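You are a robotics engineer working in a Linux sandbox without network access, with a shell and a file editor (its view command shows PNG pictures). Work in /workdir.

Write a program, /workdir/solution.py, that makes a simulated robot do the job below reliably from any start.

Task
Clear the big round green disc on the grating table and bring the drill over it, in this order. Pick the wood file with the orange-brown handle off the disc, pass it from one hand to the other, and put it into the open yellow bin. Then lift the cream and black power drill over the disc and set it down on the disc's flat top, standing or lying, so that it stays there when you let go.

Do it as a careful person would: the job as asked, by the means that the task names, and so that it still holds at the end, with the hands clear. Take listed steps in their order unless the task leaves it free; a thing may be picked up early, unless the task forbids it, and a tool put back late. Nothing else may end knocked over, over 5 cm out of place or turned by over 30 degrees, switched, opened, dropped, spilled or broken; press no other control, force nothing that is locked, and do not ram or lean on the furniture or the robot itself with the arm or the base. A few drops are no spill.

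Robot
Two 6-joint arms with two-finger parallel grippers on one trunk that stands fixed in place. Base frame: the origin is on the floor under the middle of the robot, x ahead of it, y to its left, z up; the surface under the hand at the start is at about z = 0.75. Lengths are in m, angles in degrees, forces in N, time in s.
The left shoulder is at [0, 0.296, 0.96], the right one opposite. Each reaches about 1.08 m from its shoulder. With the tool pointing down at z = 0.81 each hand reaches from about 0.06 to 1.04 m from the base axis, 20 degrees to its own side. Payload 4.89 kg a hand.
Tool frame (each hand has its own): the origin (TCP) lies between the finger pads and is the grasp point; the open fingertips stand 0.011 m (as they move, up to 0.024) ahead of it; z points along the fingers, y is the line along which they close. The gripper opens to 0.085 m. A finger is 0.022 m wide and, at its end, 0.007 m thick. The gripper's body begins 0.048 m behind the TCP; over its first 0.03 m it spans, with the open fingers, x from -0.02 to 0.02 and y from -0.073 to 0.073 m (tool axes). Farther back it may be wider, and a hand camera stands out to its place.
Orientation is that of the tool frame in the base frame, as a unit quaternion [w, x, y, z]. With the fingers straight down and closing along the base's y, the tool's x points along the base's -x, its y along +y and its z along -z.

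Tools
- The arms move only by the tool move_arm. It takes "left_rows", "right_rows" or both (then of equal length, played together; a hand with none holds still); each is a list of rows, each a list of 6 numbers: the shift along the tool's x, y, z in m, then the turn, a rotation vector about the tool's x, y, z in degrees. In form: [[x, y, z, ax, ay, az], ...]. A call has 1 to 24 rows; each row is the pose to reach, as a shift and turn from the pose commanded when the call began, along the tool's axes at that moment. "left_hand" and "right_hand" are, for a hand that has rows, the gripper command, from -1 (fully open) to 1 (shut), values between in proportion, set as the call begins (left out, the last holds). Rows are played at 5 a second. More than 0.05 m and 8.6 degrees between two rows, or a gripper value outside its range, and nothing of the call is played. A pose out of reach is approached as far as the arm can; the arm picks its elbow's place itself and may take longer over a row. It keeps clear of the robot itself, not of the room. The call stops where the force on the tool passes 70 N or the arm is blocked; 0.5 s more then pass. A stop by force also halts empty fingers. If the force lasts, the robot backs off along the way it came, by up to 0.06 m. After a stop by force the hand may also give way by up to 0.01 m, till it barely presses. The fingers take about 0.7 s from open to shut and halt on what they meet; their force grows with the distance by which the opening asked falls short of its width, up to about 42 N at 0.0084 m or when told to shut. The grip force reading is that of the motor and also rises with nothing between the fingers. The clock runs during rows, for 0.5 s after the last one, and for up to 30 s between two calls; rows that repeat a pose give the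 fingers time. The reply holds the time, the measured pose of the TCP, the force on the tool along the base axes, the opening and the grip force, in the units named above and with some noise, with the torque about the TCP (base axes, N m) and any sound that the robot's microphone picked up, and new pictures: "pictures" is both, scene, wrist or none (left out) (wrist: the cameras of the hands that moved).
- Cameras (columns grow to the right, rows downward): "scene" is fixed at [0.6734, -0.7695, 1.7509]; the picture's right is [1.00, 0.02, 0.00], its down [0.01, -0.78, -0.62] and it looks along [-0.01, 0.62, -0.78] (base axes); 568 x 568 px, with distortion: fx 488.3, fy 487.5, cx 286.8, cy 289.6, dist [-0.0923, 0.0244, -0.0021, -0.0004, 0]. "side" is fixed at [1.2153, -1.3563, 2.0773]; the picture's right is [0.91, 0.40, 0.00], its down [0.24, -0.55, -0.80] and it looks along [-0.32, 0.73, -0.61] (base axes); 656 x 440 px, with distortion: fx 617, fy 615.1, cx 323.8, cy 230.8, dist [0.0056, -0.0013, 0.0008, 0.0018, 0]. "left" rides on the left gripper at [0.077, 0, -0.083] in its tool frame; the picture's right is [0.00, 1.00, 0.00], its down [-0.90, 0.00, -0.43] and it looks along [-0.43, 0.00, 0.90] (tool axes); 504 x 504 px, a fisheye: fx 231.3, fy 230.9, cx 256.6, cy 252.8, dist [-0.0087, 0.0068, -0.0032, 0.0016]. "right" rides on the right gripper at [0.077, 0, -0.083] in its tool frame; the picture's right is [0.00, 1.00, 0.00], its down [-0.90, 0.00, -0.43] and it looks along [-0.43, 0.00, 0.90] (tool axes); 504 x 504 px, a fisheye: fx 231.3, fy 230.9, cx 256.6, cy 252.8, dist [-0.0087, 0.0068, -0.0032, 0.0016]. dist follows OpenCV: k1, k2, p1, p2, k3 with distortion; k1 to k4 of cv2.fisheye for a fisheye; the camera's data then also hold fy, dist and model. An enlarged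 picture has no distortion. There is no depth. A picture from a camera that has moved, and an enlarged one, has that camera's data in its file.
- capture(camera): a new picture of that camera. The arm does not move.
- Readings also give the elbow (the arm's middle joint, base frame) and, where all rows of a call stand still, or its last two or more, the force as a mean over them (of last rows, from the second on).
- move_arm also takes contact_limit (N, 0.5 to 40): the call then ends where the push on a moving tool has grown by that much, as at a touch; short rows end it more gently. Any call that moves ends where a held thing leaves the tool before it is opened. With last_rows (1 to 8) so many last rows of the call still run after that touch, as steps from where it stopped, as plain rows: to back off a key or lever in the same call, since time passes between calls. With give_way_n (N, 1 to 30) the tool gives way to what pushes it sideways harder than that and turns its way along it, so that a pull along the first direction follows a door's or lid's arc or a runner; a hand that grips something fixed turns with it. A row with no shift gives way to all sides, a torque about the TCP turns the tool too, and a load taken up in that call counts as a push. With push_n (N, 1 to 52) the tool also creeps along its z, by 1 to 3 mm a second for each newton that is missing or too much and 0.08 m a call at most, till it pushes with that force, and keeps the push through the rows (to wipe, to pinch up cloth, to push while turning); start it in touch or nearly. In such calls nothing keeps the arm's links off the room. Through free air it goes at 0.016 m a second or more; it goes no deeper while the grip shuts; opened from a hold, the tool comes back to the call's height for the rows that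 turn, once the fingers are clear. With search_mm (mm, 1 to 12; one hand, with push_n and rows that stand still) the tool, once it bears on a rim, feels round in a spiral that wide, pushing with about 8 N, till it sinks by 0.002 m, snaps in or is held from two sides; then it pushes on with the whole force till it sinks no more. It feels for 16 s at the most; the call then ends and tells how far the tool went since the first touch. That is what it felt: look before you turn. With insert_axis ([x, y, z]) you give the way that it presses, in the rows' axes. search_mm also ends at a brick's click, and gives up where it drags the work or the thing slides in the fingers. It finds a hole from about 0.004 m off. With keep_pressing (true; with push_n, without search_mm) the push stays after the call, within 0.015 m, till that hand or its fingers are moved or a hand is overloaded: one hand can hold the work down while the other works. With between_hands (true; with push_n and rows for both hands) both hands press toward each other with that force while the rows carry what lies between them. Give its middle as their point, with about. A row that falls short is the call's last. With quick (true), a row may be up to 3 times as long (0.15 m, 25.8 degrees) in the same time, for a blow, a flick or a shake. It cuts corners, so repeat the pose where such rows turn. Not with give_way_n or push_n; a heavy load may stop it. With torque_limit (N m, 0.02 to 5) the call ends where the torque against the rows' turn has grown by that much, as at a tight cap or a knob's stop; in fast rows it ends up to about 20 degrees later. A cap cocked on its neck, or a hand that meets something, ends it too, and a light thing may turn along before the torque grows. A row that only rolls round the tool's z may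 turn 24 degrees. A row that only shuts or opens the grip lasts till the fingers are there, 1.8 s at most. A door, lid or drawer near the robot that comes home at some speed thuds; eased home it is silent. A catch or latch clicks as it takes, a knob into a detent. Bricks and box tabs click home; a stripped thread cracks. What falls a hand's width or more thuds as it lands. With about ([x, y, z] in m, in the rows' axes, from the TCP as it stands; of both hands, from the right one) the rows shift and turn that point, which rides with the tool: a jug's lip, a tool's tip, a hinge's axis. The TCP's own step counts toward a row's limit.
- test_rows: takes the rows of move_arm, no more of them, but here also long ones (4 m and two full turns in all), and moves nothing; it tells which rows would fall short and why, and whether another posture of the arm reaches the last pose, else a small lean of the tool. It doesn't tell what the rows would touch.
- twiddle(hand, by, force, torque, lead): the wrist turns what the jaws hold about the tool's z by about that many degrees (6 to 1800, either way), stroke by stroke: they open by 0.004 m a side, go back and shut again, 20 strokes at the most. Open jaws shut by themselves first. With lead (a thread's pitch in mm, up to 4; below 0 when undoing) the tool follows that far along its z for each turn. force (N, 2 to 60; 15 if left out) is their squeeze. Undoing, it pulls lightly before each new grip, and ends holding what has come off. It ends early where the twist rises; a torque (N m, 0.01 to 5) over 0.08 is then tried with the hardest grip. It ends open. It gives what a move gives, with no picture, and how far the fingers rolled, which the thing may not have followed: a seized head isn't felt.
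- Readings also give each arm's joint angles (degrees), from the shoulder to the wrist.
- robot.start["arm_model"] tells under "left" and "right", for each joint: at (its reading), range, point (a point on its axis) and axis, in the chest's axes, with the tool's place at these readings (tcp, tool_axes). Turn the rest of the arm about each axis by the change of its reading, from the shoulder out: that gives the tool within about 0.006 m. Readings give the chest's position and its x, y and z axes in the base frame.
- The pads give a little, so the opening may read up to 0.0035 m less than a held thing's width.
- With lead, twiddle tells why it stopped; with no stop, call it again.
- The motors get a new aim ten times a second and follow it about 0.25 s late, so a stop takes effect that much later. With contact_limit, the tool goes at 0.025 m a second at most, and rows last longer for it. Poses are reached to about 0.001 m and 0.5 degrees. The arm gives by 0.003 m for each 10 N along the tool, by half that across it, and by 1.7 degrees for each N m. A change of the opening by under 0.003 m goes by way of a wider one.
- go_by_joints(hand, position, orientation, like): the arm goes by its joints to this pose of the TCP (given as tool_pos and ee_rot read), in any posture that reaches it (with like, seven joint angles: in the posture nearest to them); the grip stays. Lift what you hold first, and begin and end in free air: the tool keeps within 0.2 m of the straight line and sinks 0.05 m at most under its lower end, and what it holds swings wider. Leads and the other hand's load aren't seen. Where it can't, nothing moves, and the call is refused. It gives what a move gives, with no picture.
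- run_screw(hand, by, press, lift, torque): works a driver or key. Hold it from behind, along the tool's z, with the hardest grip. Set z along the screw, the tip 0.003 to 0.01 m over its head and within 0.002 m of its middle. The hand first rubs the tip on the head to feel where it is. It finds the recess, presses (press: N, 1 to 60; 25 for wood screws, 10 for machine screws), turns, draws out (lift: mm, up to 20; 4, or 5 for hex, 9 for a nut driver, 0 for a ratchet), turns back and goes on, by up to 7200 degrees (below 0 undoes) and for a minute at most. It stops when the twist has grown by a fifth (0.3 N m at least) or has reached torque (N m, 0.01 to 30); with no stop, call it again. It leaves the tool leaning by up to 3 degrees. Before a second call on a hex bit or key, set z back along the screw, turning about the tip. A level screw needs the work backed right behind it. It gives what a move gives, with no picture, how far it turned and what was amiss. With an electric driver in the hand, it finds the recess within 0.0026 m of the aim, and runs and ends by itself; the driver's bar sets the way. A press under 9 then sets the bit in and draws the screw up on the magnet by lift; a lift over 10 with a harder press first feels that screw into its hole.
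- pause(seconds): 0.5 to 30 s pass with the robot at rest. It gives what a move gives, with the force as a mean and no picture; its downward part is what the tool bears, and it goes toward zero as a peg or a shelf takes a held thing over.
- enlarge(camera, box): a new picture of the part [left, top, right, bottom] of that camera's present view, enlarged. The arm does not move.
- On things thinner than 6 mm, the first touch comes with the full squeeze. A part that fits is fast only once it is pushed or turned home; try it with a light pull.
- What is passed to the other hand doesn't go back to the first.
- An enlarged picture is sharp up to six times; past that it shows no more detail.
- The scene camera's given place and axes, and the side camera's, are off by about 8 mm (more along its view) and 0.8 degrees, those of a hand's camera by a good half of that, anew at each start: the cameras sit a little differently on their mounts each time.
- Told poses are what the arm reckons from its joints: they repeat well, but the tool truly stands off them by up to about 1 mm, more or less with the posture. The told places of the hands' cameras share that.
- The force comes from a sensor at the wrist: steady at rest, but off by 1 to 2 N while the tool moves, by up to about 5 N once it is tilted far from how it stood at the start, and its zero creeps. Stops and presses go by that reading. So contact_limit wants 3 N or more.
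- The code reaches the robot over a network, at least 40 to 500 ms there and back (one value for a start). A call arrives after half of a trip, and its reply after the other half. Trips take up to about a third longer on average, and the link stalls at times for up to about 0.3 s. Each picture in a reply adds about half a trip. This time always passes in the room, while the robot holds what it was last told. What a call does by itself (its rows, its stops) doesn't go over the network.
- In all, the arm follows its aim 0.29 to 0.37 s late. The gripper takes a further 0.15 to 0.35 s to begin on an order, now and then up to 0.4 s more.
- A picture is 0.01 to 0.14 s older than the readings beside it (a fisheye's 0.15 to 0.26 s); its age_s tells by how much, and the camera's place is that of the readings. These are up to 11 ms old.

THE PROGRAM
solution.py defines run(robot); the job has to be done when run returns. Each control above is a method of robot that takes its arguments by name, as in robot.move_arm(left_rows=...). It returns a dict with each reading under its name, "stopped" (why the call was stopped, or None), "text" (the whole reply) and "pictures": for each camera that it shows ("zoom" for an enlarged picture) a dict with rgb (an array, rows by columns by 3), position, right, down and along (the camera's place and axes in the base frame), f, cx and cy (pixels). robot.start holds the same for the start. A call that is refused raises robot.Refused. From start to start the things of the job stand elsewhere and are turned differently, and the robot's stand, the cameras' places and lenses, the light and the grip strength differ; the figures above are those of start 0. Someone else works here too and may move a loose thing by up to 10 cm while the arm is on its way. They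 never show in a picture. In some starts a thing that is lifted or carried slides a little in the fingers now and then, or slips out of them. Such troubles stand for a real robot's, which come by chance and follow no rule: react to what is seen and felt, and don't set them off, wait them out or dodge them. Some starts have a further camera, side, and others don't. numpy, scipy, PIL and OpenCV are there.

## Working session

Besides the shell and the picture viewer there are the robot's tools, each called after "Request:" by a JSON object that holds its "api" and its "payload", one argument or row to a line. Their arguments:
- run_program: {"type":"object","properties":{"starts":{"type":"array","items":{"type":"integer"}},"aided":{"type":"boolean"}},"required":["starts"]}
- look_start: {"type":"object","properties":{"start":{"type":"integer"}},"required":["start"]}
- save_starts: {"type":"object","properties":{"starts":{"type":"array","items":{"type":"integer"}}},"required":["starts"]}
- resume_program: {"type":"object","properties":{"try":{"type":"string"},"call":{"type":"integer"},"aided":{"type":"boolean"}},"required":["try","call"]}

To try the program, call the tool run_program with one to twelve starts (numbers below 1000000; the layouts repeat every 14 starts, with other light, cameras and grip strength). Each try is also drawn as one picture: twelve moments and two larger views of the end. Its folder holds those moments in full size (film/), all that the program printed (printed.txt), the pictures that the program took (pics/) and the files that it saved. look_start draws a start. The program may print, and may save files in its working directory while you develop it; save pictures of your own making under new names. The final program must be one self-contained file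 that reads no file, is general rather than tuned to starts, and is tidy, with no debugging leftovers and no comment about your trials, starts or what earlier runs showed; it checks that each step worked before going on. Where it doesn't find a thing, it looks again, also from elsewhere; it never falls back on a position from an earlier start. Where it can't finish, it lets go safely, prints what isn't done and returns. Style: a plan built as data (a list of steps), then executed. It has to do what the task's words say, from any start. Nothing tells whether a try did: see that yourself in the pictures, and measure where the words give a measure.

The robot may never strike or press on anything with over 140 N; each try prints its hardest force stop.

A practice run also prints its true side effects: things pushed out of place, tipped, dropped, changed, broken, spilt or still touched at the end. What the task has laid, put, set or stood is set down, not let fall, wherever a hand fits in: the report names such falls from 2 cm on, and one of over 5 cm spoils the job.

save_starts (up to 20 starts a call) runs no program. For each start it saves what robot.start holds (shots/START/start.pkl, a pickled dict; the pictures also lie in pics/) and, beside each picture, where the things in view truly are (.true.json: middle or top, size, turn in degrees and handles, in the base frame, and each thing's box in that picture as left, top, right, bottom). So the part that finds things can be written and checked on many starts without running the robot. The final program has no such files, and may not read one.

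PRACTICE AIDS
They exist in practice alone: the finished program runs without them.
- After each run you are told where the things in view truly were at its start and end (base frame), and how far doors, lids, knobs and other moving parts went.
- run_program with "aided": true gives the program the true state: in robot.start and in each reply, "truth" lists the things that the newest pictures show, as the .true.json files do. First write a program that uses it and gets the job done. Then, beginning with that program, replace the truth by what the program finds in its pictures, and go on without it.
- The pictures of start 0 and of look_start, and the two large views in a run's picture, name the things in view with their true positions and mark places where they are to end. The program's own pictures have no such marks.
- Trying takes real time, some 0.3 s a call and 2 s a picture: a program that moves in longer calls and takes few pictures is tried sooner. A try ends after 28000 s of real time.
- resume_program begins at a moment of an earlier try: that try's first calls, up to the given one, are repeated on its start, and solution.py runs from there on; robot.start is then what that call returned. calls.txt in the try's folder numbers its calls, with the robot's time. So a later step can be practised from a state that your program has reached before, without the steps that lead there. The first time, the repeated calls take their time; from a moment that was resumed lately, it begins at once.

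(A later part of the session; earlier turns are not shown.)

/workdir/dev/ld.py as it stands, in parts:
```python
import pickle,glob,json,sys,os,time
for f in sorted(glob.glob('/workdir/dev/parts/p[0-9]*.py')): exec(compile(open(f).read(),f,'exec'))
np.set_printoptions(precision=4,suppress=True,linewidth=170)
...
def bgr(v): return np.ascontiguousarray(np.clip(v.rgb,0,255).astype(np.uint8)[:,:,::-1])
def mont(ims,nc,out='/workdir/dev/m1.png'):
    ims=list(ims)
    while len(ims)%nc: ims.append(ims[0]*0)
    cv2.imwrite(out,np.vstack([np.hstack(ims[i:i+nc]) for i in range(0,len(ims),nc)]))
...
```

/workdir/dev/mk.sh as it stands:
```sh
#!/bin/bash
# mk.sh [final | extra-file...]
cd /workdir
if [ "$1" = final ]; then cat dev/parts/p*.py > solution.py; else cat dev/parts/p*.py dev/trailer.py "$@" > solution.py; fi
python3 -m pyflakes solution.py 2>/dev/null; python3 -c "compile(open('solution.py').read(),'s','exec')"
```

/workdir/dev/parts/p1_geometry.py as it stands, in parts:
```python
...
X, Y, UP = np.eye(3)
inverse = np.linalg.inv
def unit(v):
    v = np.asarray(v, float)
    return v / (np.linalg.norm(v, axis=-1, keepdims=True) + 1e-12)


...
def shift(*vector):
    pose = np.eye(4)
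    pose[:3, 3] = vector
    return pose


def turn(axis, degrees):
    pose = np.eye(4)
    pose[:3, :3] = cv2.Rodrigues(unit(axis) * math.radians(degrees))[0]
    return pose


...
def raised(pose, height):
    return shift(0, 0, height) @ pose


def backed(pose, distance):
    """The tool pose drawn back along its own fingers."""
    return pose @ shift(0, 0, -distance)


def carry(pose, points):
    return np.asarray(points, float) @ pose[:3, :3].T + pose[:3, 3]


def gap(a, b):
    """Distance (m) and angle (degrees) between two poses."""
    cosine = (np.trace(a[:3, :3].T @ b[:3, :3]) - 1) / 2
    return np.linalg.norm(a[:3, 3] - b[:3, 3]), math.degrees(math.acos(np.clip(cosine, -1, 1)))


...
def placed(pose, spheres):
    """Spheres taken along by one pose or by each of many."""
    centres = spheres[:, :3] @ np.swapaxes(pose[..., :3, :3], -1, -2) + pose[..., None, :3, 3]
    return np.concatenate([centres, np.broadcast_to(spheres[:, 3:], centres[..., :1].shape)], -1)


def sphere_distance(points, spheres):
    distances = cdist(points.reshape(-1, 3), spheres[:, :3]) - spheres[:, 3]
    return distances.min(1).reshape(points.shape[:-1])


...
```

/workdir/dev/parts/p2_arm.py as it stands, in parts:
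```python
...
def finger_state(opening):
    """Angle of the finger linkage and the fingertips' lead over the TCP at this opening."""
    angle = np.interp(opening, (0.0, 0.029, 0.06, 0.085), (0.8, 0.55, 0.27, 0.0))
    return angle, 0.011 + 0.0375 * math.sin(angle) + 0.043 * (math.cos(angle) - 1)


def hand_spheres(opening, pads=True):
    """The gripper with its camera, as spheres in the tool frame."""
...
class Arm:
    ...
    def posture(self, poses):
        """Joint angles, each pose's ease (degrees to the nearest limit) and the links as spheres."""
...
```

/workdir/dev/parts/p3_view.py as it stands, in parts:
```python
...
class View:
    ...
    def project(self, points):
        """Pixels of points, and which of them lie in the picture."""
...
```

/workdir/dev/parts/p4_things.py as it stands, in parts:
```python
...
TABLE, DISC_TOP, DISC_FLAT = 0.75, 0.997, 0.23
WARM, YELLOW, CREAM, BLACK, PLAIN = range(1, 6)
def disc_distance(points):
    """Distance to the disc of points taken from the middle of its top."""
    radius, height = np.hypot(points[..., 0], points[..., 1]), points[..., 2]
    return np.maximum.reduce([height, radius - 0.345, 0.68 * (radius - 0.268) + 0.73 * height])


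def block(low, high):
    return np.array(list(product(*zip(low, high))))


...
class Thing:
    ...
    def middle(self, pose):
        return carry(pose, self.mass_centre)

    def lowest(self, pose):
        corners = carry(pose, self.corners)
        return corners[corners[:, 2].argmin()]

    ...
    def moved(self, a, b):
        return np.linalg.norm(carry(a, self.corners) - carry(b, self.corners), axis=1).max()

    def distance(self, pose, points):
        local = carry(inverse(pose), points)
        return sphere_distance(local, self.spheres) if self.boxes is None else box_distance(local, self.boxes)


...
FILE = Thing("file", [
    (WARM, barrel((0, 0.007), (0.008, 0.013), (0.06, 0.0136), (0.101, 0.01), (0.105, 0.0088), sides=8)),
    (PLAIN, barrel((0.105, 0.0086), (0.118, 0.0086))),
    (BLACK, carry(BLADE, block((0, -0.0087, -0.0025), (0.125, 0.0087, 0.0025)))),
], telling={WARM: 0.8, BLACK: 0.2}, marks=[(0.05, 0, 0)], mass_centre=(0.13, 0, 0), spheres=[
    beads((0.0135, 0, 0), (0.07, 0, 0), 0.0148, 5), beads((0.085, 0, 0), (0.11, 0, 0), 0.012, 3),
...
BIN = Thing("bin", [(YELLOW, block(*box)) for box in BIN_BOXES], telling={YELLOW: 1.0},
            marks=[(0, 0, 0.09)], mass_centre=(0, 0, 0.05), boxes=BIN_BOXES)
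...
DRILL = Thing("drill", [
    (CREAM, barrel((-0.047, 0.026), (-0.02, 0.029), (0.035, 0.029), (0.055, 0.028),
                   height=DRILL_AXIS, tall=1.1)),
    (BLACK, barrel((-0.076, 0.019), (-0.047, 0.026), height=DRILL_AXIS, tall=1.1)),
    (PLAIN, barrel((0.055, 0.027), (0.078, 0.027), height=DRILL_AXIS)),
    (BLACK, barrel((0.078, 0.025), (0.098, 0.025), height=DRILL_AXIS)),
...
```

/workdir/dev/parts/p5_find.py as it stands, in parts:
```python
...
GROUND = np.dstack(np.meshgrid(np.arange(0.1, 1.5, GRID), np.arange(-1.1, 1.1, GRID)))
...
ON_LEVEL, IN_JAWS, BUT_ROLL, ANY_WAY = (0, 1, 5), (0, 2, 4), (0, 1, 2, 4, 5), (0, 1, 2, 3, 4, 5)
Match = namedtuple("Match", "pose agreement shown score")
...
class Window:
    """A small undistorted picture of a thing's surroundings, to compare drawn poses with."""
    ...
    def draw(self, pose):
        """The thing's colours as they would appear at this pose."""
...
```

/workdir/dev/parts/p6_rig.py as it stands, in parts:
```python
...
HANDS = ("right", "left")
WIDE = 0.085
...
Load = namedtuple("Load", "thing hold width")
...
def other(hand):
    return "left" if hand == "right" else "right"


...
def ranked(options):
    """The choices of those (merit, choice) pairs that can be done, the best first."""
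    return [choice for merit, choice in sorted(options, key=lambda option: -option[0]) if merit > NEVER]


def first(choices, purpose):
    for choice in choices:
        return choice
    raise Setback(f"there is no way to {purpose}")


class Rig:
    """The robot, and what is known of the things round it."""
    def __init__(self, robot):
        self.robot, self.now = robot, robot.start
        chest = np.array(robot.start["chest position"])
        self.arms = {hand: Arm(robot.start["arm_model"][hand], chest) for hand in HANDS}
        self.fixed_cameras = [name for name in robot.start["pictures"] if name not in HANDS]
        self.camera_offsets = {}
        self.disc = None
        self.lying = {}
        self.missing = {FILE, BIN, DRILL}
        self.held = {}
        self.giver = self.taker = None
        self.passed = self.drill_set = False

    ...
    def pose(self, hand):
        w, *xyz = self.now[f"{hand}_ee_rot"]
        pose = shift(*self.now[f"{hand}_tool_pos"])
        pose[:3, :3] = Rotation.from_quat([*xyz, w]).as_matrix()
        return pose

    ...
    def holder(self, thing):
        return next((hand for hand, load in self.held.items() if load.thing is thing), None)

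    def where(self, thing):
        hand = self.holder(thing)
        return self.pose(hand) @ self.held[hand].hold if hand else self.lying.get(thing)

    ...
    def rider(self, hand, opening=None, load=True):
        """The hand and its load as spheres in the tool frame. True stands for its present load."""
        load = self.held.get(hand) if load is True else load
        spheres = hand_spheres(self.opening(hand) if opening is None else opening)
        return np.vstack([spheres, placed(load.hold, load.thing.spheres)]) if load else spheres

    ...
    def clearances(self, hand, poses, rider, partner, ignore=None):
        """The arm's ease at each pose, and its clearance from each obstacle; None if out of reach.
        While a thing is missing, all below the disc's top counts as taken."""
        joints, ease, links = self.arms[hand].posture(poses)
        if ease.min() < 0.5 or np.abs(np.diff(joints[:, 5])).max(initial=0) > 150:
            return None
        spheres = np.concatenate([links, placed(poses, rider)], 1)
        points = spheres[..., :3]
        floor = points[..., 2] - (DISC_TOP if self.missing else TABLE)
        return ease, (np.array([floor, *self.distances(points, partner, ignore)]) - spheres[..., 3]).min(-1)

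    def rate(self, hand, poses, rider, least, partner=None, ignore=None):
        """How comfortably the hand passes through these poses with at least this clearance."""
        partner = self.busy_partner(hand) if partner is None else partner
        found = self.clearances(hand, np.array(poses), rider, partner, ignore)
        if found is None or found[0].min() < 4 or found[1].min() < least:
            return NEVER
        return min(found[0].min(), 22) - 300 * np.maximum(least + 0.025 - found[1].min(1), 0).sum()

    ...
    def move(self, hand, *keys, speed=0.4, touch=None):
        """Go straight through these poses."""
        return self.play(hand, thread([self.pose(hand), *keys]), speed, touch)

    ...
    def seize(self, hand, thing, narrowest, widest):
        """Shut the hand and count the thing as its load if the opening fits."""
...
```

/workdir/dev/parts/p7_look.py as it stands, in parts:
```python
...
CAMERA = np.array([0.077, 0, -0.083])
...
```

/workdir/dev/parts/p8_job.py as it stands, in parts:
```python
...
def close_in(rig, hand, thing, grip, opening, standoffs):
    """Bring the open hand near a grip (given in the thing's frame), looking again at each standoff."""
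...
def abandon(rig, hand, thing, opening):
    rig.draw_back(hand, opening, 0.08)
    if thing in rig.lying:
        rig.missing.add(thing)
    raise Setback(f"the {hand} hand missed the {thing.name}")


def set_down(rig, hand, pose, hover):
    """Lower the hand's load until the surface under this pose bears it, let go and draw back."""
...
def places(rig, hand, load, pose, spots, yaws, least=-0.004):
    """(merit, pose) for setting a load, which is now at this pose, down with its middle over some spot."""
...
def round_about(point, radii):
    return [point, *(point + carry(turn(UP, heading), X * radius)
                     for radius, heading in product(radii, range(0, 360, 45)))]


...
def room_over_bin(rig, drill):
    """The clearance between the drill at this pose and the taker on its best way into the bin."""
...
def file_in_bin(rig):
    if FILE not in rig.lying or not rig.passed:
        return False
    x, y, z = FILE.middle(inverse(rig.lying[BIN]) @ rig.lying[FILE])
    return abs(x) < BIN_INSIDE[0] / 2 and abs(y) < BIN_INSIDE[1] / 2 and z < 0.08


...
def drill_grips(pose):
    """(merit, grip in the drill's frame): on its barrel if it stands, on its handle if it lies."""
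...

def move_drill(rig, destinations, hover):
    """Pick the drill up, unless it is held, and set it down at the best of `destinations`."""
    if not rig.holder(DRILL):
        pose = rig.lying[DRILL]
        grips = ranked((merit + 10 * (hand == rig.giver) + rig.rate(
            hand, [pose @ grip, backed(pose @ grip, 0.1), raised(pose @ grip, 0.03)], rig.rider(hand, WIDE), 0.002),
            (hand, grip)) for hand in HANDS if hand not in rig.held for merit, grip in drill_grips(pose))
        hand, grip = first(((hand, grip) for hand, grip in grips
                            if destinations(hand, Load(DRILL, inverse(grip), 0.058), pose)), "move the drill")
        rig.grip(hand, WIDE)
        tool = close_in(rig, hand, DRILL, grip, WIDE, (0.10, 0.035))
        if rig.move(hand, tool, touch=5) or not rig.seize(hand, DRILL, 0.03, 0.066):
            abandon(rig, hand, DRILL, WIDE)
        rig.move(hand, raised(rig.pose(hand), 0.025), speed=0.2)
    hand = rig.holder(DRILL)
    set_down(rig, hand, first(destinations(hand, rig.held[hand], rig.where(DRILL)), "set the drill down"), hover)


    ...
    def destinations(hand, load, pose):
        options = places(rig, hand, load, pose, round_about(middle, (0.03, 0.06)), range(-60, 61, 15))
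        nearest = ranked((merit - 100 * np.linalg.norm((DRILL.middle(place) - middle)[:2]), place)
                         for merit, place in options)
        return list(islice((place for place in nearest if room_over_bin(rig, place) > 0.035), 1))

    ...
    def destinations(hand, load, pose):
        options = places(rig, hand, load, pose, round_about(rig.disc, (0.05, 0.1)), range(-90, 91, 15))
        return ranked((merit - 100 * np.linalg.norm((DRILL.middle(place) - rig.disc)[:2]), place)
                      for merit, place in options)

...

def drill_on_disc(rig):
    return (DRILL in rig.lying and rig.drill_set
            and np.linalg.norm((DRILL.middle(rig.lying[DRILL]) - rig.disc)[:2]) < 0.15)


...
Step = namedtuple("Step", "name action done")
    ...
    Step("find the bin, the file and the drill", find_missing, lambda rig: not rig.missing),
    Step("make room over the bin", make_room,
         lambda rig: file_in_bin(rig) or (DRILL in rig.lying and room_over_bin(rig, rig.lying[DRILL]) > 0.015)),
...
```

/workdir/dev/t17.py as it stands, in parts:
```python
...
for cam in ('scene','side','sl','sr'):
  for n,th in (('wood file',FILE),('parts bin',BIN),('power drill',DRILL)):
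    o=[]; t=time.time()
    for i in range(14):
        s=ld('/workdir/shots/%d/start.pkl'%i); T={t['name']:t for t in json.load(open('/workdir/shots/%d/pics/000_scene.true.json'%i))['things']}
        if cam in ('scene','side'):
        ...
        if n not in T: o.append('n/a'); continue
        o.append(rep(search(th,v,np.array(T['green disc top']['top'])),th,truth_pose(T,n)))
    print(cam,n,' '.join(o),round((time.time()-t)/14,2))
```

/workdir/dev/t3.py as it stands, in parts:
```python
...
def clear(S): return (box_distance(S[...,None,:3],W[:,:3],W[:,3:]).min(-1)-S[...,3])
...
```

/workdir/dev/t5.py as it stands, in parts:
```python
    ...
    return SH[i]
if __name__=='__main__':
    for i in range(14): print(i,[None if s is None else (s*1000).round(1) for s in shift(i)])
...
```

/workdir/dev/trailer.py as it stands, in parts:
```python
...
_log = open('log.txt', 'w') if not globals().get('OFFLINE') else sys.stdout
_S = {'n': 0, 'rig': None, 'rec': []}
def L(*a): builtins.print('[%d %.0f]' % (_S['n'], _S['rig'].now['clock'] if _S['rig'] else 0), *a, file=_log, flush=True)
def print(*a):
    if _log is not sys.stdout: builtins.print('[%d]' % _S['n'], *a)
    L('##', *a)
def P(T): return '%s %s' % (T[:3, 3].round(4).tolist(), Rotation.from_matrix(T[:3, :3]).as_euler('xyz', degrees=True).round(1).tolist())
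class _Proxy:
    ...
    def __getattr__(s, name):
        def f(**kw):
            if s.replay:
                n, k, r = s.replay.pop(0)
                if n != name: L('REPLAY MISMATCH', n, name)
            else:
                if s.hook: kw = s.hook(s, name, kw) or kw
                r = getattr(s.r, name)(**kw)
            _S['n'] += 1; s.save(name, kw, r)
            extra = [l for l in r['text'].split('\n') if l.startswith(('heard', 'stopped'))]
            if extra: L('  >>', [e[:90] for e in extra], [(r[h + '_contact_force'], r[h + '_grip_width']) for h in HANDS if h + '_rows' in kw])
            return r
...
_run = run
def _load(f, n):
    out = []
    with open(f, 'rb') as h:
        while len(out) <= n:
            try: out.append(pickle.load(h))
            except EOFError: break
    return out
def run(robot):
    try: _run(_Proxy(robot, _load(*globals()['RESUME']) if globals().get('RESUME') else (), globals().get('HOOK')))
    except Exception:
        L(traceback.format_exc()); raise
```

```bash
cd /workdir; python3 - <<'E'
p='/workdir/dev/parts/p6_rig.py'; s=open(p).read()
s=s.replace("""        floor = points[..., 2] - (DISC_TOP if self.missing else TABLE)
""","""        floor = np.maximum(points[..., 2] - (DISC_TOP if self.missing else TABLE), 0.3 - points[..., 0])
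""")
open(p,'w').write(s)
E
cat > dev/mock.py <<'E'
import glob,json,sys,pickle,io
OFFLINE=True
for f in sorted(glob.glob('/workdir/dev/parts/p[0-9]*.py')): exec(compile(open(f).read(),f,'exec'))
def tpose(T,n):
    t=T[n]
    if n=='wood file': return shift(*t['centre'][:2],DISC_TOP)@turn(UP,t['yaw'])@shift(-0.1225,0,0)@FILE.rests[0]
    return shift(*t['centre'][:2],0.75)@turn(UP,t['yaw'])
class Mock:
    class Refused(Exception): pass
    def __init__(s,i,hook=None):
        s.start=pickle.load(open('/workdir/shots/%d/start.pkl'%i,'rb')); T={}
        for f in glob.glob('/workdir/shots/%d/pics/*.true.json'%i): T.update({t['name']:t for t in json.load(open(f))['things']})
        s.disc=np.array(T['green disc top']['top']); s.T={FILE:tpose(T,'wood file'),BIN:tpose(T,'parts bin'),DRILL:tpose(T,'power drill')}
        r=Rig(s); s.arms=r.arms; s.P={h:r.pose(h) for h in HANDS}; s.w={h:0.085 for h in HANDS}; s.att={}; s.clock=0; s.n=0; s.notes=[]; s.hook=hook; s.pics=0; s.low={}
    def surf(s,p,th=None):
        if np.linalg.norm((p-s.disc)[:2])<0.25: return DISC_TOP
        return TABLE
    def pen(s,h):
        if h in s.att:
            th,hold=s.att[h]; c=th.lowest(s.P[h]@hold)
        else:
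            c=carry(s.P[h],block((-0.011,-s.w[h]/2-0.007,finger_state(s.w[h])[1]),(0.011,s.w[h]/2+0.007,finger_state(s.w[h])[1]))); c=c[c[:,2].argmin()]
        return s.surf(c)-c[2]
    def reply(s,stopped=None,**k):
        s.n+=1; r=dict(stopped=stopped,text='stopped '+stopped if stopped else '',clock=s.clock,pictures={})
        for h in HANDS:
            q=Rotation.from_matrix(s.P[h][:3,:3]).as_quat(); f=3300*max(s.pen(h),0)-(17.5 if s.att.get(h,(0,))[0] is DRILL else 0)
            r.update({h+'_ee_rot':[q[3],*q[:3]],h+'_tool_pos':s.P[h][:3,3].tolist(),h+'_grip_width':s.w[h],h+'_contact_force':[0,0,f]})
        r.update(k); return r
    def pause(s,seconds): s.clock+=seconds; return s.reply()
    def capture(s,camera):
        p=dict(s.start['pictures'][camera]); s.clock+=0.5; s.pics+=1
        if camera in HANDS:
            R=s.P[camera][:3,:3]; p.update(position=carry(s.P[camera],CAMERA),right=R@Y,down=R@unit([-.9,0,-.43]),along=R@unit([-.43,0,.9]))
        return s.reply(pictures={camera:p})
    def body(s,h):
        j,e,l=s.arms[h].posture(s.P[h][None]); b=[l[0],placed(s.P[h],hand_spheres(s.w[h]))]
        if h in s.att and not (other(h) in s.att and s.att[other(h)][0] is s.att[h][0]): b.append(placed(s.P[h]@s.att[h][1],s.att[h][0].spheres))
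        return j[0],e[0],np.vstack(b)
    def check(s,h):
        j,e,b=s.body(h); carried=[a[0] for a in s.att.values()]
        d={'ease':e/1000,'disc':(disc_distance(b[:,:3]-s.disc)-b[:,3]).min()+0.003,'arm':(sphere_distance(b[:,:3],s.body(other(h))[2])-b[:,3]).min()}
        for th,p in s.T.items():
            if th not in carried: d[th.name]=(th.distance(p,b[:,:3])-b[:,3]).min()
        for k,v in d.items():
            if v<s.low.get(k,(9,))[0]: s.low[k]=(round(1000*v),s.n+1)
        return j
    def move_arm(s,contact_limit=None,**k):
        h='left' if 'left_rows' in k else 'right'; rows=np.array(k[h+'_rows'],float); assert 1<=len(rows)<=24
        s.clock+=0.7
        if h+'_hand' in k:
            assert -1<=k[h+'_hand']<=1; w=(1-k[h+'_hand'])/2*0.085
            if w>s.w[h] and h in s.att:
                th=s.att.pop(h)[0]
                if not s.att or th is DRILL: 
                    fall=th.lowest(s.T[th])[2]-s.surf(th.middle(s.T[th])); s.notes.append('rel %s %.0f'%(th.name,1000*fall))
            if w<0.002:
                for th in (FILE,DRILL):
                    if th.distance(s.T[th],carry(s.P[h],[(0,0,0.01)]))[0]<0.005:
                        s.att[h]=(th,inverse(s.P[h])@s.T[th]); x=carry(inverse(s.T[th]),s.P[h][:3,3])[0]; w=0.058 if th is DRILL else 0.029 if x<0.09 else 0.018 if x<0.12 else 0.005
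            s.w[h]=w
        A=s.P[h]; last=np.eye(4); j0=s.check(h)
        for r in rows:
            D=shift(*r[:3])@turn(r[3:],np.linalg.norm(r[3:])); d,a=gap(last,D)
            if d>0.05 or a>8.6: raise s.Refused('row too long')
            for t in (np.linspace(0,1,2+int(d/0.001))[1:] if contact_limit else (1,)):
                E=D.copy(); E[:3,3]=last[:3,3]*(1-t)+t*D[:3,3]; s.P[h]=A@E
                if h in s.att: s.T[s.att[h][0]]=s.P[h]@s.att[h][1]
                if contact_limit and s.pen(h)>0.0005: return s.reply('changed by as much as was asked')
            last=D; s.clock+=max(0.2,d/0.025 if contact_limit else 0); j=s.check(h)
            if abs(j[5]-j0[5])>60: s.notes.append('WRAP')
            j0=j
            if s.hook and s.hook(s,h): return s.reply('the held thing left the tool')
        return s.reply()
M=None
def vis(thing,views):
    pts=carry(M.T[thing],thing.middles); return max((v.project(pts)[1]&(disc_distance(np.linspace(v.position,pts,40)[:-1]-M.disc).min(0)>0)).mean() for v in views)
def refine(thing,views,pose,freedom=None,pivot=None,reach=0.03):
    ok=thing.moved(pose,M.T[thing])<0.06 and vis(thing,views)>0.2
    return Match(M.T[thing].copy(),0.9,vis(thing,views),1000) if ok else Match(pose,0.2,1,-10)
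def search(thing,view,disc): return [Match(M.T[thing].copy(),0.9,1,1000)] if vis(thing,[view])>0.6 else []
def disc_votes(view): return 0.5*np.exp(-np.sum((GROUND-M.disc[:2])**2,2)/0.001)
def camera_offset(*a): return np.zeros(3)
exec(compile(open('/workdir/dev/trailer.py').read(),'trailer','exec'))
def trial(i,hook=None,prep=None,verbose=False):
    global M,_log
    M=Mock(i,hook); _log=sys.stdout if verbose else io.StringIO(); _S['n']=0; t=time.process_time(); old=sys.stdout; sys.stdout=_log
    if prep: prep(M)
    try: run(M)
    except Exception as e: L('## CRASH',repr(e))
    sys.stdout=old
    msgs=[] if verbose else [l.split('##')[1][:95] for l in _log.getvalue().split('\n') if '##' in l and 'Done' not in l]
    room='ROOM' if not verbose and 'STEP make room' in _log.getvalue() else ''
    builtins.print(i,'t%.0f cpu%.0f calls%d pics%d'%(M.clock,time.process_time()-t,M.n,M.pics),room,' '.join('%s%s@%d'%(k,*v) for k,v in M.low.items()),M.notes,msgs if len(msgs)<5 else msgs[:3]+msgs[-1:],flush=True)
if __name__=='__main__':
    for i in map(int,sys.argv[1:]): trial(i,verbose=len(sys.argv)==2)
E
OMP_NUM_THREADS=1 python3 dev/mock.py 0
```

```text
[0 0] STEP find the disc
[4 4]   ok cpu 0.1 disc [ 0.712 -0.408  0.997]
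[4 4] STEP check the hands' cameras
[6 7]  offset [0. 0. 0.]
[9 13]  offset [0. 0. 0.]
[11 21]   ok cpu 0.2
[11 21] STEP find the bin, the file and the drill
[12 22]  likely bin fixed [('0.90/1.00', [0.598, 0.239, 0.8], -24)]
[14 25]  likely bin fish [('0.90/1.00', [0.598, 0.239, 0.8], -24)]
[15 25]  likely file fixed [('0.90/1.00', [0.855, -0.323, 1.01], 89)]
[17 30]  likely file fish [('0.90/1.00', [0.855, -0.323, 1.01], 89)]
[18 30]  likely drill fixed [('0.90/1.00', [0.866, 0.058, 0.87], 180)]
[20 34]  likely drill fish [('0.90/1.00', [0.866, 0.058, 0.87], 180)]
[20 34]   ok cpu 0.3
[20 34] STEP pick up the file
[22 39]  recheck file agr 0.90 shown 1.00 moved 0.0 [0.8529, -0.4525, 1.011] [0.0, 0.4, 89.0]
[25 44]  recheck file agr 0.90 shown 1.00 moved 0.0 [0.8529, -0.4525, 1.011] [0.0, 0.4, 89.0]
[26 44]   >> ['stopped changed by as much as was asked'] [([0, 0, np.float64(3.0052053766910225)], 0.055)]
[30 52]  hold right file agr 0.90 [-0.05, -0.0, 0.0106] [-180.0, -0.4, -0.0] w 0.029
[30 52]   ok cpu 0.1
[30 52] STEP pass the file
[34 61]  hold right file agr 0.90 [-0.05, -0.0, 0.0106] [-180.0, -0.4, -0.0] w 0.029
[41 75]  hold left file agr 0.90 [0.1352, 0.0076, -0.0038] [-90.4, -5.0, -175.9] w 0.005
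[41 75]   ok cpu 0.5
[41 75] STEP put the file into the bin
[46 90]  hold left file agr 0.90 [0.1352, 0.0076, -0.0038] [-90.4, -5.0, -175.9] w 0.005
[47 91]  recheck bin agr 0.90 shown 1.00 moved 0.0 [0.598, 0.239, 0.75] [0.0, 0.0, -24.0]
[49 94]  hold left file agr 0.90 [0.1352, 0.0076, -0.0038] [-90.4, -5.0, -175.9] w 0.005
[50 94]  recheck bin agr 0.90 shown 1.00 moved 0.0 [0.598, 0.239, 0.75] [0.0, 0.0, -24.0]
[57 114]  recheck file agr 0.90 shown 1.00 moved 3.4 [0.6091, 0.1196, 0.7853] [92.5, 4.1, 93.9]
[57 114]   ok cpu 0.3
[57 114] STEP set the drill on the disc
[61 124]  recheck drill agr 0.90 shown 1.00 moved 0.0 [0.888, 0.058, 0.75] [0.0, 0.0, 180.0]
[63 128]  recheck drill agr 0.90 shown 1.00 moved 0.0 [0.888, 0.058, 0.75] [0.0, 0.0, 180.0]
[69 143]   >> ['stopped changed by as much as was asked'] [([0, 0, np.float64(-13.374999999999721)], 0.058)]
[73 154]  hold right drill agr 0.90 [-0.05, 0.0, 0.2011] [-180.0, 25.0, -180.0] w 0.058
[77 161]  recheck drill agr 0.90 shown 1.00 moved 5.3 [0.7276, -0.4236, 0.9917] [-0.0, 0.0, 135.0]
[77 161]   ok cpu 0.6
[77 161] STEP take the hands away
[81 176]   ok cpu 0.1
[81 176] ## Done: the file is in the bin and the drill is on the disc.
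0 t176 cpu2 calls81 pics27  ease65@81 disc-2@74 arm345@81 file423@81 bin324@81 drill667@81 ['rel file 9', 'rel drill -5'] []
```

```bash
cd /workdir; sed -i 's/if v<s.low.get(k,(9,))\[0\]: s.low\[k\]=(round(1000\*v),s.n+1)/if round(1000*v)<s.low.get(k,(9999,))[0]: s.low[k]=(round(1000*v),s.n+1)/' dev/mock.py; OMP_NUM_THREADS=1 python3 dev/mock.py $(seq 0 13)
```

```text
0 t176 cpu2 calls81 pics27  ease18@67 disc-3@74 arm14@37 file8@54 bin2@52 drill12@64 ['rel file 9', 'rel drill -5'] []
1 t177 cpu2 calls81 pics27  ease15@68 disc-3@74 arm14@38 file8@55 bin2@53 drill12@65 ['rel file 9', 'rel drill -5'] []
2 t178 cpu2 calls82 pics28  ease18@69 disc-3@75 arm14@38 file8@54 bin1@53 drill12@66 ['rel file 9', 'rel drill -5'] []
3 t180 cpu2 calls81 pics27  ease18@68 disc-3@74 arm14@37 file8@55 bin2@53 drill12@65 ['rel file 9', 'rel drill -5'] []
4 t171 cpu2 calls80 pics27  ease18@67 disc-3@73 arm14@38 file8@54 bin2@52 drill12@64 ['rel file 9', 'rel drill -5'] []
5 t157 cpu7 calls75 pics27 ROOM ease10@30 disc2@43 arm14@54 file8@71 bin2@69 drill9@25 ['rel drill -5', 'rel file 9'] [" Setback in 'set the drill on the disc': there is no way to move the drill", " Setback in 'set the drill on the disc': there is no way to move the drill", " Setback in 'set the drill on the disc': there is no way to move the drill", ' Not done: set the drill on the disc; take the hands away']
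6 t180 cpu2 calls79 pics26  ease14@63 disc-3@72 arm14@36 file8@53 bin2@51 drill12@63 ['rel file 9', 'rel drill -5'] []
7 t176 cpu2 calls80 pics27  ease18@67 disc-3@73 arm14@37 file8@54 bin2@52 drill12@64 ['rel file 9', 'rel drill -5'] []
8 t169 cpu2 calls78 pics26  ease14@62 disc-3@71 arm14@34 file8@50 bin1@49 drill12@62 ['rel file 9', 'rel drill -5'] []
9 t167 cpu2 calls79 pics27  ease18@66 disc-3@72 arm14@37 file8@53 bin2@51 drill12@63 ['rel file 9', 'rel drill -5'] []
10 t172 cpu3 calls80 pics27  ease18@67 disc-3@73 arm14@38 file8@54 bin2@52 drill12@64 ['rel file 9', 'rel drill -5'] []
11 t173 cpu2 calls80 pics27  ease18@67 disc-3@73 arm14@38 file8@54 bin1@53 drill12@64 ['rel file 9', 'rel drill -5'] []
12 t177 cpu3 calls81 pics27  ease18@64 disc-3@74 arm14@37 file8@54 bin2@52 drill12@64 ['rel file 9', 'rel drill -5'] []
13 t191 cpu2 calls84 pics27  ease7@74 disc-3@77 arm14@38 file8@56 bin2@54 drill12@68 ['rel file 9', 'rel drill -5'] []
```

```bash
cd /workdir; cat > dev/t18.py <<'E'
import sys; sys.argv=['x']; exec(open('/workdir/dev/mock.py').read().split("if __name__")[0])
trial(5); rig=_S['rig']; print=builtins.print
print(P(rig.lying[DRILL]),P(rig.lying[BIN]),rig.disc)
pose=rig.lying[DRILL]
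for hand in HANDS:
  for m,g in drill_grips(pose):
    j,e,_=rig.arms[hand].posture((pose@g)[None])
    if e[0]>4: print(hand,round(m,1),j[0].round(),round(rig.rate(hand,[pose@g,backed(pose@g,0.1),raised(pose@g,0.03)],rig.rider(hand,WIDE),0.002),1))
trial(0); rig=_S['rig']; pose=tpose({'power drill':dict(centre=[0.888,0.058],yaw=180)},'power drill'); rig.lying[DRILL]=pose
for hand in HANDS:
  for m,g in drill_grips(pose):
    j,e,_=rig.arms[hand].posture((pose@g)[None])
    if e[0]>4: print(hand,round(m,1),j[0].round(),round(rig.rate(hand,[pose@g,backed(pose@g,0.1),raised(pose@g,0.03)],rig.rider(hand,WIDE),0.002),1))
E
python3 dev/t18.py | cut -c1-200
```

```text
5 t157 cpu7 calls75 pics27 ROOM ease10@30 disc2@43 arm14@54 file8@71 bin2@69 drill9@25 ['rel drill -5', 'rel file 9'] [" Setback in 'set the drill on the disc': there is no way to move the drill", " S
[0.9351, 0.119, 0.7447] [0.0, 0.0, -150.0] [0.738, 0.128, 0.75] [0.0, 0.0, -16.0] [ 0.764 -0.356  0.997]
right -5.0 [ 23.  68.  22. 114.  87.  -6.] 8.5
right -6.5 [ 23.  63.  33. 126.  87.  -6.] -inf
right -8.0 [ 23.  61.  41. 137.  86.  -6.] -inf
right -9.5 [ 23.  60.  47. 146.  85.  -6.] -inf
right -11.0 [ 23.  59.  51. 155.  85.  -5.] -inf
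left -1.0 [  13.   68.   11.   83.   93. -137.] -inf
left -11.0 [13. 68. 11. 83. 93. 43.] -inf
left 0.5 [  14.   62.   25.   94.   97. -136.] -inf
left -9.5 [14. 62. 25. 94. 97. 44.] -inf
left 2.0 [  15.   59.   34.  103.  101. -136.] 17.4
left -8.0 [ 15.  59.  34. 103. 101.  44.] 17.4
left 3.5 [  16.   56.   40.  110.  104. -136.] 17.4
left -6.5 [ 16.  56.  40. 110. 104.  44.] 17.4
left 5.0 [  17.   55.   45.  118.  108. -136.] 17.4
left -5.0 [ 17.  55.  45. 118. 108.  44.] 16.5
left 3.5 [  18.   54.   50.  124.  112. -136.] 17.4
left -6.5 [ 18.  54.  50. 124. 112.  44.] -inf
left 2.0 [  19.   53.   53.  131.  116. -137.] 17.4
left -8.0 [ 19.  53.  53. 131. 116.  43.] -inf
left 0.5 [  20.   53.   56.  138.  120. -138.] 15.2
left -9.5 [ 20.  53.  56. 138. 120.  42.] -inf
left -1.0 [  21.   54.   59.  145.  123. -139.] -inf
left -11.0 [ 21.  54.  59. 145. 123.  41.] -inf
0 t176 cpu2 calls81 pics27  ease18@67 disc-3@74 arm14@37 file8@54 bin2@52 drill12@64 ['rel file 9', 'rel drill -5'] []
right 0.5 [  24.   68.   14.   90.   94. -156.] -inf
right -9.5 [24. 68. 14. 90. 94. 24.] -inf
right 2.0 [  24.   61.   29.  104.   96. -156.] 14.1
right -8.0 [ 24.  61.  29. 104.  96.  24.] 15.8
right 3.5 [  25.   57.   38.  114.   98. -156.] 14.1
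right -6.5 [ 25.  57.  38. 114.  98.  24.] 17.4
right 5.0 [  26.   55.   45.  123.  101. -156.] 13.9
right -5.0 [ 26.  55.  45. 123. 101.  24.] 16.5
right 3.5 [  26.   53.   51.  132.  103. -157.] 13.5
right -6.5 [ 26.  53.  51. 132. 103.  23.] -inf
right 2.0 [  27.   52.   56.  140.  105. -157.] 12.9
right -8.0 [ 27.  52.  56. 140. 105.  23.] -inf
right 0.5 [  27.   52.   60.  149.  107. -158.] 9.9
right -9.5 [ 27.  52.  60. 149. 107.  22.] -inf
right -1.0 [  28.   52.   63.  157.  109. -159.] -inf
right -11.0 [ 28.  52.  63. 157. 109.  21.] -inf
left -2.5 [  16.   62.   23.   84.   90. -164.] -inf
left -12.5 [16. 62. 23. 84. 90. 16.] -inf
left -1.0 [  16.   56.   35.   96.   91. -164.] 6.5
left -11.0 [16. 56. 35. 96. 91. 16.] 12.0
left 0.5 [  16.   52.   45.  106.   93. -164.] 6.7
left -9.5 [ 16.  52.  45. 106.  93.  16.] 17.5
left 2.0 [  17.   49.   52.  115.   94. -164.] 6.8
left -8.0 [ 17.  49.  52. 115.  94.  16.] 17.4
left 3.5 [  17.   47.   58.  124.   96. -164.] 6.8
left -6.5 [ 17.  47.  58. 124.  96.  16.] 17.4
left 5.0 [  18.   45.   64.  133.   97. -164.] 6.7
left -5.0 [ 18.  45.  64. 133.  97.  16.] 16.5
left 3.5 [  18.   44.   68.  141.   99. -164.] 6.4
left -6.5 [ 18.  44.  68. 141.  99.  16.] -inf
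left 2.0 [  19.   44.   72.  150.  101. -164.] 5.9
left -8.0 [ 19.  44.  72. 150. 101.  16.] -inf
left 0.5 [  19.   44.   76.  158.  102. -165.] 3.2
left -9.5 [ 19.  44.  76. 158. 102.  15.] -inf
left -1.0 [  20.   45.   78.  166.  104. -166.] -inf
left -11.0 [ 20.  45.  78. 166. 104.  14.] -inf
```

```bash
cd /workdir; python3 - <<'E'
p='/workdir/dev/parts/p8_job.py'; s=open(p).read()
a=s.index("def move_drill("); b=s.index("def drill_on_disc(")
s=s[:a]+'''def drill_plans(rig, pose, destinations, hands):
    """Each (hand, grip) by which the drill can be taken from this pose to a destination, the best first."""
    options = []
    for hand, (merit, grip) in product(hands, drill_grips(pose)):
        rider = rig.rider(hand, WIDE, None)
        if (DRILL.distance(inverse(grip), rider[:, :3]) - rider[:, 3]).min() > 0.006:
            keys = [pose @ grip, backed(pose @ grip, 0.1), raised(pose @ grip, 0.03)]
            options.append((merit + 10 * (hand == rig.giver) + rig.rate(hand, keys, rider, 0.002, ignore=DRILL),
                            (hand, grip)))
    return ((hand, grip) for hand, grip in ranked(options)
            if exists(destinations(rig, hand, Load(DRILL, inverse(grip), 0.058), pose)))


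def nearest_places(rig, hand, load, pose, point, radii):
    options = places(rig, hand, load, pose, round_about(point, radii), range(-90, 91, 15))
    return ranked((merit - 100 * np.linalg.norm((DRILL.middle(place) - point)[:2]), place) for merit, place in options)


def disc_places(rig, hand, load, pose):
    return nearest_places(rig, hand, load, pose, rig.disc, (0.05, 0.1))


def handy_places(rig, hand, load, pose):
    """Places near the drill where it is clear of the bin and from where it can go to the disc."""
    for place in nearest_places(rig, hand, load, pose, DRILL.middle(pose), (0.04, 0.08, 0.14)):
        if ((file_in_bin(rig) or room_over_bin(rig, place) > 0.035)
                and exists(drill_plans(rig, place, disc_places, [rig.giver]))):
            yield place


def move_drill(rig, destinations, hover):
    """Pick the drill up, unless it is held, and set it down at the best of its destinations."""
    if not rig.holder(DRILL):
        free = [hand for hand in HANDS if hand not in rig.held]
        hand, grip = first(drill_plans(rig, rig.lying[DRILL], destinations, free), "move the drill")
        rig.grip(hand, WIDE)
        tool = close_in(rig, hand, DRILL, grip, WIDE, (0.10, 0.035))
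        if rig.move(hand, tool, touch=5) or not rig.seize(hand, DRILL, 0.03, 0.066):
            abandon(rig, hand, DRILL, WIDE)
        rig.move(hand, raised(rig.pose(hand), 0.025), speed=0.2)
    hand = rig.holder(DRILL)
    set_down(rig, hand, first(destinations(rig, hand, rig.held[hand], rig.where(DRILL)), "set the drill down"), hover)


def shift_drill(rig):
    move_drill(rig, handy_places, 0.025)


def drill_to_disc(rig):
    if DRILL in rig.lying and not exists(drill_plans(rig, rig.lying[DRILL], disc_places, HANDS)):
        shift_drill(rig)
    move_drill(rig, disc_places, 0.055)
    rig.drill_set = True


'''+s[b:]
s=s.replace('Step("make room over the bin", make_room,','Step("make room over the bin", shift_drill,')
open(p,'w').write(s)
p='/workdir/dev/parts/p6_rig.py'; s=open(p).read()
s=s.replace('''def first(choices, purpose):''','''def exists(choices):
    return any(True for _ in choices)


def first(choices, purpose):''')
open(p,'w').write(s)
E
OMP_NUM_THREADS=1 python3 dev/mock.py 5 | cut -c1-250 | sed -n '12,30p;$p'; dev/mk.sh
```

```text
[18 31]  likely drill fixed [('0.90/1.00', [0.916, 0.108, 0.87], 180)]
[20 33]  likely drill fish [('0.90/1.00', [0.916, 0.108, 0.87], 180)]
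[20 33]   ok cpu 0.3
[20 33] STEP make room over the bin
[24 46]  recheck drill agr 0.90 shown 1.00 moved 0.0 [0.938, 0.108, 0.75] [0.0, 0.0, 180.0]
[26 50]  recheck drill agr 0.90 shown 1.00 moved 0.0 [0.938, 0.108, 0.75] [0.0, 0.0, 180.0]
[31 60]   >> ['stopped changed by as much as was asked'] [([0, 0, np.float64(-13.374999999999721)], 0.058)]
[34 66]  hold right drill agr 0.90 [-0.0807, -0.0, 0.1878] [180.0, 35.0, 180.0] w 0.058
[38 73]  recheck drill agr 0.90 shown 1.00 moved 5.3 [0.938, 0.028, 0.7447] [0.0, 0.0, 180.0]
[38 73]   ok cpu 1.1
[38 73] STEP pick up the file
[41 83]  recheck file agr 0.90 shown 1.00 moved 0.0 [0.7962, -0.4491, 1.011] [0.0, 0.4, 141.0]
[44 89]  recheck file agr 0.90 shown 1.00 moved 0.0 [0.7962, -0.4491, 1.011] [0.0, 0.4, 141.0]
[45 89]   >> ['stopped changed by as much as was asked'] [([0, 0, np.float64(3.0052053766921216)], 0.055)]
[49 96]  hold right file agr 0.90 [-0.05, -0.0, 0.0106] [-180.0, -0.4, -0.0] w 0.029
[49 96]   ok cpu 0.2
[49 96] STEP pass the file
[54 109]  hold right file agr 0.90 [-0.05, -0.0, 0.0106] [-180.0, -0.4, -0.0] w 0.029
[61 123]  hold left file agr 0.90 [0.1352, -0.0076, -0.0038] [90.4, -5.0, 175.9] w 0.005
5 t172 cpu19 calls78 pics27  ease10@30 disc2@46 arm14@57 file8@74 bin2@72 drill12@27 ['rel drill -5', 'rel file 9'] []
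```

Request:
{"api": "run_program", "payload": {
  "starts": [0]
}}

```text
start 0: the program ran to its end; ended at 94 s after 47 calls; force stops 0; side effects: wood file is still touched; picture: runs/009_start0/film.png
truly, at the start (base frame, m): wood file middle [0.855, -0.33, 1.012], turned 89.0 degrees; parts bin middle [0.598, 0.239, 0.812], turned -24.0 degrees; power drill middle [0.888, 0.058, 0.888], turned 180.0 degrees; green disc top top [0.714, -0.406, 0.997], turned 0.0 degrees; drill chuck middle [0.763, 0.058, 0.948], turned to 0.0 degrees (shut 0.0, open 360.0); drill torque collar middle [0.801, 0.058, 0.948], turned to 240.0 degrees (shut 0.0, open 240.0)
truly, at the end (base frame, m): wood file middle [0.82, -0.285, 1.071], turned 85.0 degrees; parts bin middle [0.598, 0.239, 0.812], turned -24.0 degrees; power drill middle [0.888, 0.058, 0.888], turned 180.0 degrees; green disc top top [0.714, -0.406, 0.997], turned 0.0 degrees; round green disc middle [0.715, -0.406, 0.888], turned 0.0 degrees; wooden pad middle [0.688, -0.474, 0.765], turned 0.0 degrees; drill speed switch middle [0.872, 0.058, 0.982], slid to 0.0 (shut 0.0, open 0.012); drill torque collar middle [0.801, 0.058, 0.948], turned to 240.0 degrees (shut 0.0, open 240.0); drill chuck middle [0.763, 0.058, 0.948], turned to 0.0 degrees (shut 0.0, open 360.0)
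truly, parts that move: drill chuck turns from 0 (shut) to 360 (open) degrees: 0 at the start, 0 to 0 on the way, 0 at the end; drill torque collar turns from 0 (shut) to 240 (open) degrees: 240 at the start, 240 to 240 on the way, 240 at the end; drill speed switch slides from 0 (shut) to 12 (open) mm: 0 at the start, 0 to 0 on the way, 0 at the end; drill trigger slides from 0 (shut) to 9 (open) mm: -0 at the start, -0 to -0 on the way, -0 at the end; drill direction switch slides from -5 (shut) to 5 (open) mm: 5 at the start, 5 to 5 on the way, 5 at the end; battery release button turns from 0 (shut) to 12 (open) degrees: -0 at the start, -0 to -0 on the way, -0 at the end
[31] Setback in 'pick up the file': the file is not where it was
[46] Setback in 'pass the file': there is no way to pass the file
[46] Setback in 'pass the file': there is no way to pass the file
[46] Setback in 'pass the file': there is no way to pass the file
[46] Setback in 'pass the file': there is no way to pass the file
[46] Setback in 'pass the file': there is no way to pass the file
[46] Setback in 'pass the file': there is no way to pass the file
[46] While letting go: there is no way to set the file aside
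[47] Not done: pass the file; put the file into the bin; set the drill on the disc; take the hands away
```

```bash
cd /workdir; cut -c1-220 runs/009_start0/log.txt | head -52; ls runs/009_start0 runs/009_start0/pics | head -80 | tr '\n' ' '
```

```text
[0 0] STEP find the disc
[4 3]   ok cpu 0.7 disc [ 0.712 -0.416  0.997]
[4 3] STEP check the hands' cameras
[6 6]  offset [ -1.5   3.9 -10.6]
[8 8]  offset [ -1.2   4.2 -10.8]
[11 16]  offset [-6.5 -1.9  8.4]
[13 19]  offset [-6.8 -1.5  8.6]
[15 28]   ok cpu 1.5
[15 28] STEP find the bin, the file and the drill
[16 28]  likely bin fixed [('0.90/1.00', [0.611, 0.284, 0.8], -24), ('0.81/1.00', [0.612, 0.289, 0.8], 155), ('0.73/1.00', [0.611, 0.305, 0.8], -93)]
[18 31]  likely bin fish [('0.96/1.00', [0.601, 0.237, 0.8], -24), ('0.90/1.00', [0.603, 0.242, 0.8], 157), ('0.72/1.00', [0.615, 0.25, 0.8], 88)]
[19 31]  likely file fixed [('0.90/1.00', [0.872, -0.296, 1.01], 89), ('0.70/1.00', [0.87, -0.455, 1.01], -91), ('0.72/1.00', [0.94, -0.157, 0.763], 90)]
[21 36]  likely file fish [('0.93/1.00', [0.855, -0.322, 1.01], 89), ('0.73/1.00', [0.854, -0.478, 1.01], -90)]
[22 36]  likely drill fixed [('0.68/0.50', [0.918, 0.248, 0.87], -115), ('0.66/0.47', [0.936, 0.238, 0.87], -132), ('0.56/0.52', [0.978, 0.287, 0.783], -174)]
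[24 42]  likely drill fish [('0.84/0.99', [0.867, 0.059, 0.87], 180), ('0.84/0.99', [0.867, 0.059, 0.87], -180), ('0.83/0.99', [0.868, 0.059, 0.87], 180)]
[26 45]  two sides 0.83/1.00 [0.8897, 0.0592, 0.75] [0.0, 0.0, -178.8]
[26 45]   ok cpu 4.2
[26 45] STEP pick up the file
[28 50]  recheck file agr 0.94 shown 1.00 moved 2.9 [0.8541, -0.4549, 1.011] [0.0, 0.4, 89.1]
[31 56]  recheck file agr 0.04 shown 0.62 moved 101.7 [0.9414, -0.5017, 1.011] [0.0, 0.4, 120.3]
[31 56] ## Setback in 'pick up the file': the file is not where it was
[31 56] STEP find the bin, the file and the drill
[34 63]  likely file fish [('0.94/1.00', [0.821, -0.277, 1.01], 85), ('0.73/1.00', [0.809, -0.431, 1.01], -94), ('0.57/0.55', [0.975, 0.115, 0.763], -37)]
[36 66]  two sides 0.93/1.00 [0.8095, -0.4067, 1.011] [0.0, 0.4, 85.0]
[36 66]   ok cpu 0.8
[36 66] STEP pick up the file
[38 72]  recheck file agr 0.95 shown 1.00 moved 2.3 [0.8095, -0.4086, 1.011] [0.0, 0.4, 84.8]
[41 78]  recheck file agr 0.92 shown 0.95 moved 1.8 [0.809, -0.4101, 1.011] [0.0, 0.4, 84.5]
[42 78]   >> ['stopped in row 6 (right hand): the force on the tool changed by as much as was asked; the '] [([0.2, -0.2, 1.1], 0.0553)]
[46 87]  hold right file agr 0.91 [-0.0492, -0.0002, 0.0089] [45.2, -5.5, -0.0] w 0.0292
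[46 87]   ok cpu 0.5
[46 87] STEP pass the file
[46 87] ## Setback in 'pass the file': there is no way to pass the file
[46 87] STEP pass the file
[46 87] ## Setback in 'pass the file': there is no way to pass the file
[46 87] STEP pass the file
[46 87] ## Setback in 'pass the file': there is no way to pass the file
[46 87] STEP pass the file
[46 87] ## Setback in 'pass the file': there is no way to pass the file
[46 87] STEP pass the file
[46 87] ## Setback in 'pass the file': there is no way to pass the file
[46 87] STEP pass the file
[46 87] ## Setback in 'pass the file': there is no way to pass the file
[46 87] ## While letting go: there is no way to set the file aside
[47 94] ## Not done: pass the file; put the file into the bin; set the drill on the disc; take the hands away
runs/009_start0: calls.txt film film.png log.txt pics printed.txt rec.pkl solution.py  runs/009_start0/pics: 000_left.json 000_left.png 000_right.json 000_right.png 000_scene.json 000_scene.png 000_side.json 000_side.png 001_scene.json 001_scene.png 002_side.json 002_side.png 004_right.json 004_right.png 007_right.json 007_right.png 009_right.json 009_right.png 013_left.json 013_left.png 016_left.json 016_left.png 020_scene.json 020_scene.png 022_left.json 022_left.png 023_scene.json 023_scene.png 025_right.json 025_right.png 026_scene.json 026_scene.png 028_left.json 028_left.png 031_left.json 031_left.png 033_right.json 033_right.png 038_right.json 038_right.png 042_right.json 042_right.png 044_right.json 044_right.png 047_right.json 047_right.png 051_right.json 051_right.png 057_right.json 057_right.png 
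```

```bash
cd /workdir; cat > dev/rp.py <<'E'
import glob,json,sys,pickle,io,os
OFFLINE=True
for f in sorted(glob.glob('/workdir/dev/parts/p[0-9]*.py')): exec(compile(open(f).read(),f,'exec'))
exec(compile(open('/workdir/dev/trailer.py').read(),'trailer','exec'))
class End(BaseException): pass
class Dead:
    class Refused(Exception): pass
    def __getattr__(s,n): raise End()
VIEWS={}
_look=Rig.look
def _lk(s,camera,*a,**k):
    v=_look(s,camera,*a,**k); v.tools={h:s.pose(h) for h in HANDS}; v.held=dict(s.held); v.lying=dict(s.lying); v.camera=camera; VIEWS[_S['n']]=v; return v
Rig.look=_lk
def replay(run_dir,n=9999,quiet=True):
    """replay the first n calls; returns the rig as it stands when call n+1 is asked for"""
    global _log
    _log=io.StringIO() if quiet else sys.stdout; old=sys.stdout; sys.stdout=_log; _S['n']=0; VIEWS.clear()
    try: _run(_Proxy(Dead(),_load('/workdir/runs/%s/rec.pkl'%run_dir,n)))
    except End: pass
    finally: sys.stdout=old
    _log=sys.stdout
    return _S['rig']
pr=builtins.print
def mont(ims,nc,out='/workdir/dev/m1.png'):
    ims=list(ims)
    while len(ims)%nc: ims.append(ims[0]*0)
    cv2.imwrite(out,np.vstack([np.hstack(ims[i:i+nc]) for i in range(0,len(ims),nc)]))
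def raw(v,size=400): return cv2.resize(np.clip(v.rgb,0,255).astype(np.uint8)[:,:,::-1],(size,size),interpolation=cv2.INTER_AREA)
def show(v,thing,P,margin=0.02,size=400):
    w=Window(v,thing,P,margin,size); im=np.clip(w.rgb,0,255).astype(np.uint8)[:,:,::-1].copy(); d=w.draw(P)
    im[~w.seen]=im[~w.seen]//2+np.array([40,0,40],np.uint8)
    e=cv2.morphologyEx(d,cv2.MORPH_GRADIENT,np.ones((2,2)))>0; im[e]=(0,255,0); return im
def showmap(v,thing,P,margin=0.02,size=400):
    w=Window(v,thing,P,margin,size); m=w.maps
    im=np.full((size,size,3),110.0)
    for c,col in ((BLACK,(0,0,0)),(CREAM,(255,255,255)),(YELLOW,(0,255,255)),(WARM,(0,0,255))): im+=(np.array(col)-im)*m[c][...,None]
    return im.astype(np.uint8)
E
cat > dev/t19.py <<'E'
exec(open('/workdir/dev/rp.py').read())
rig=replay('009_start0',46); v=VIEWS[46]; tool=v.tools['right']; h0=v.held['right'].hold
m=refine(FILE,[v],tool@h0,IN_JAWS,tool); ims=[raw(v),showmap(v,FILE,m.pose),show(v,FILE,m.pose)]
for r in range(0,360,45):
    q=refine(FILE,[v],m.pose@turn(X,r),IN_JAWS,tool); pr(r,round(q.score),round(q.agreement,2),P(inverse(tool)@q.pose))
ims.append(show(v,FILE,rig.where(FILE))); mont(ims,4)
E
python3 dev/t19.py
```

```text
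0 12084 0.92 [-0.0482, -0.0002, 0.0061] [-179.8, -13.5, -0.0]
45 11858 0.92 [-0.048, -0.0002, 0.0055] [-134.8, -16.3, -0.0]
90 13277 0.92 [-0.0494, -0.0002, 0.0085] [-89.8, -5.4, -0.0]
135 13197 0.92 [-0.0492, -0.0002, 0.0081] [-44.8, -7.6, -0.0]
180 13422 0.92 [-0.0496, -0.0002, 0.0088] [0.2, -5.7, -0.0]
225 13857 0.91 [-0.0492, -0.0002, 0.0089] [45.2, -5.5, -0.0]
270 13418 0.93 [-0.0493, -0.0002, 0.0085] [90.2, -5.8, -0.0]
315 12764 0.91 [-0.0494, -0.0002, 0.0087] [135.2, -5.8, -0.0]
```

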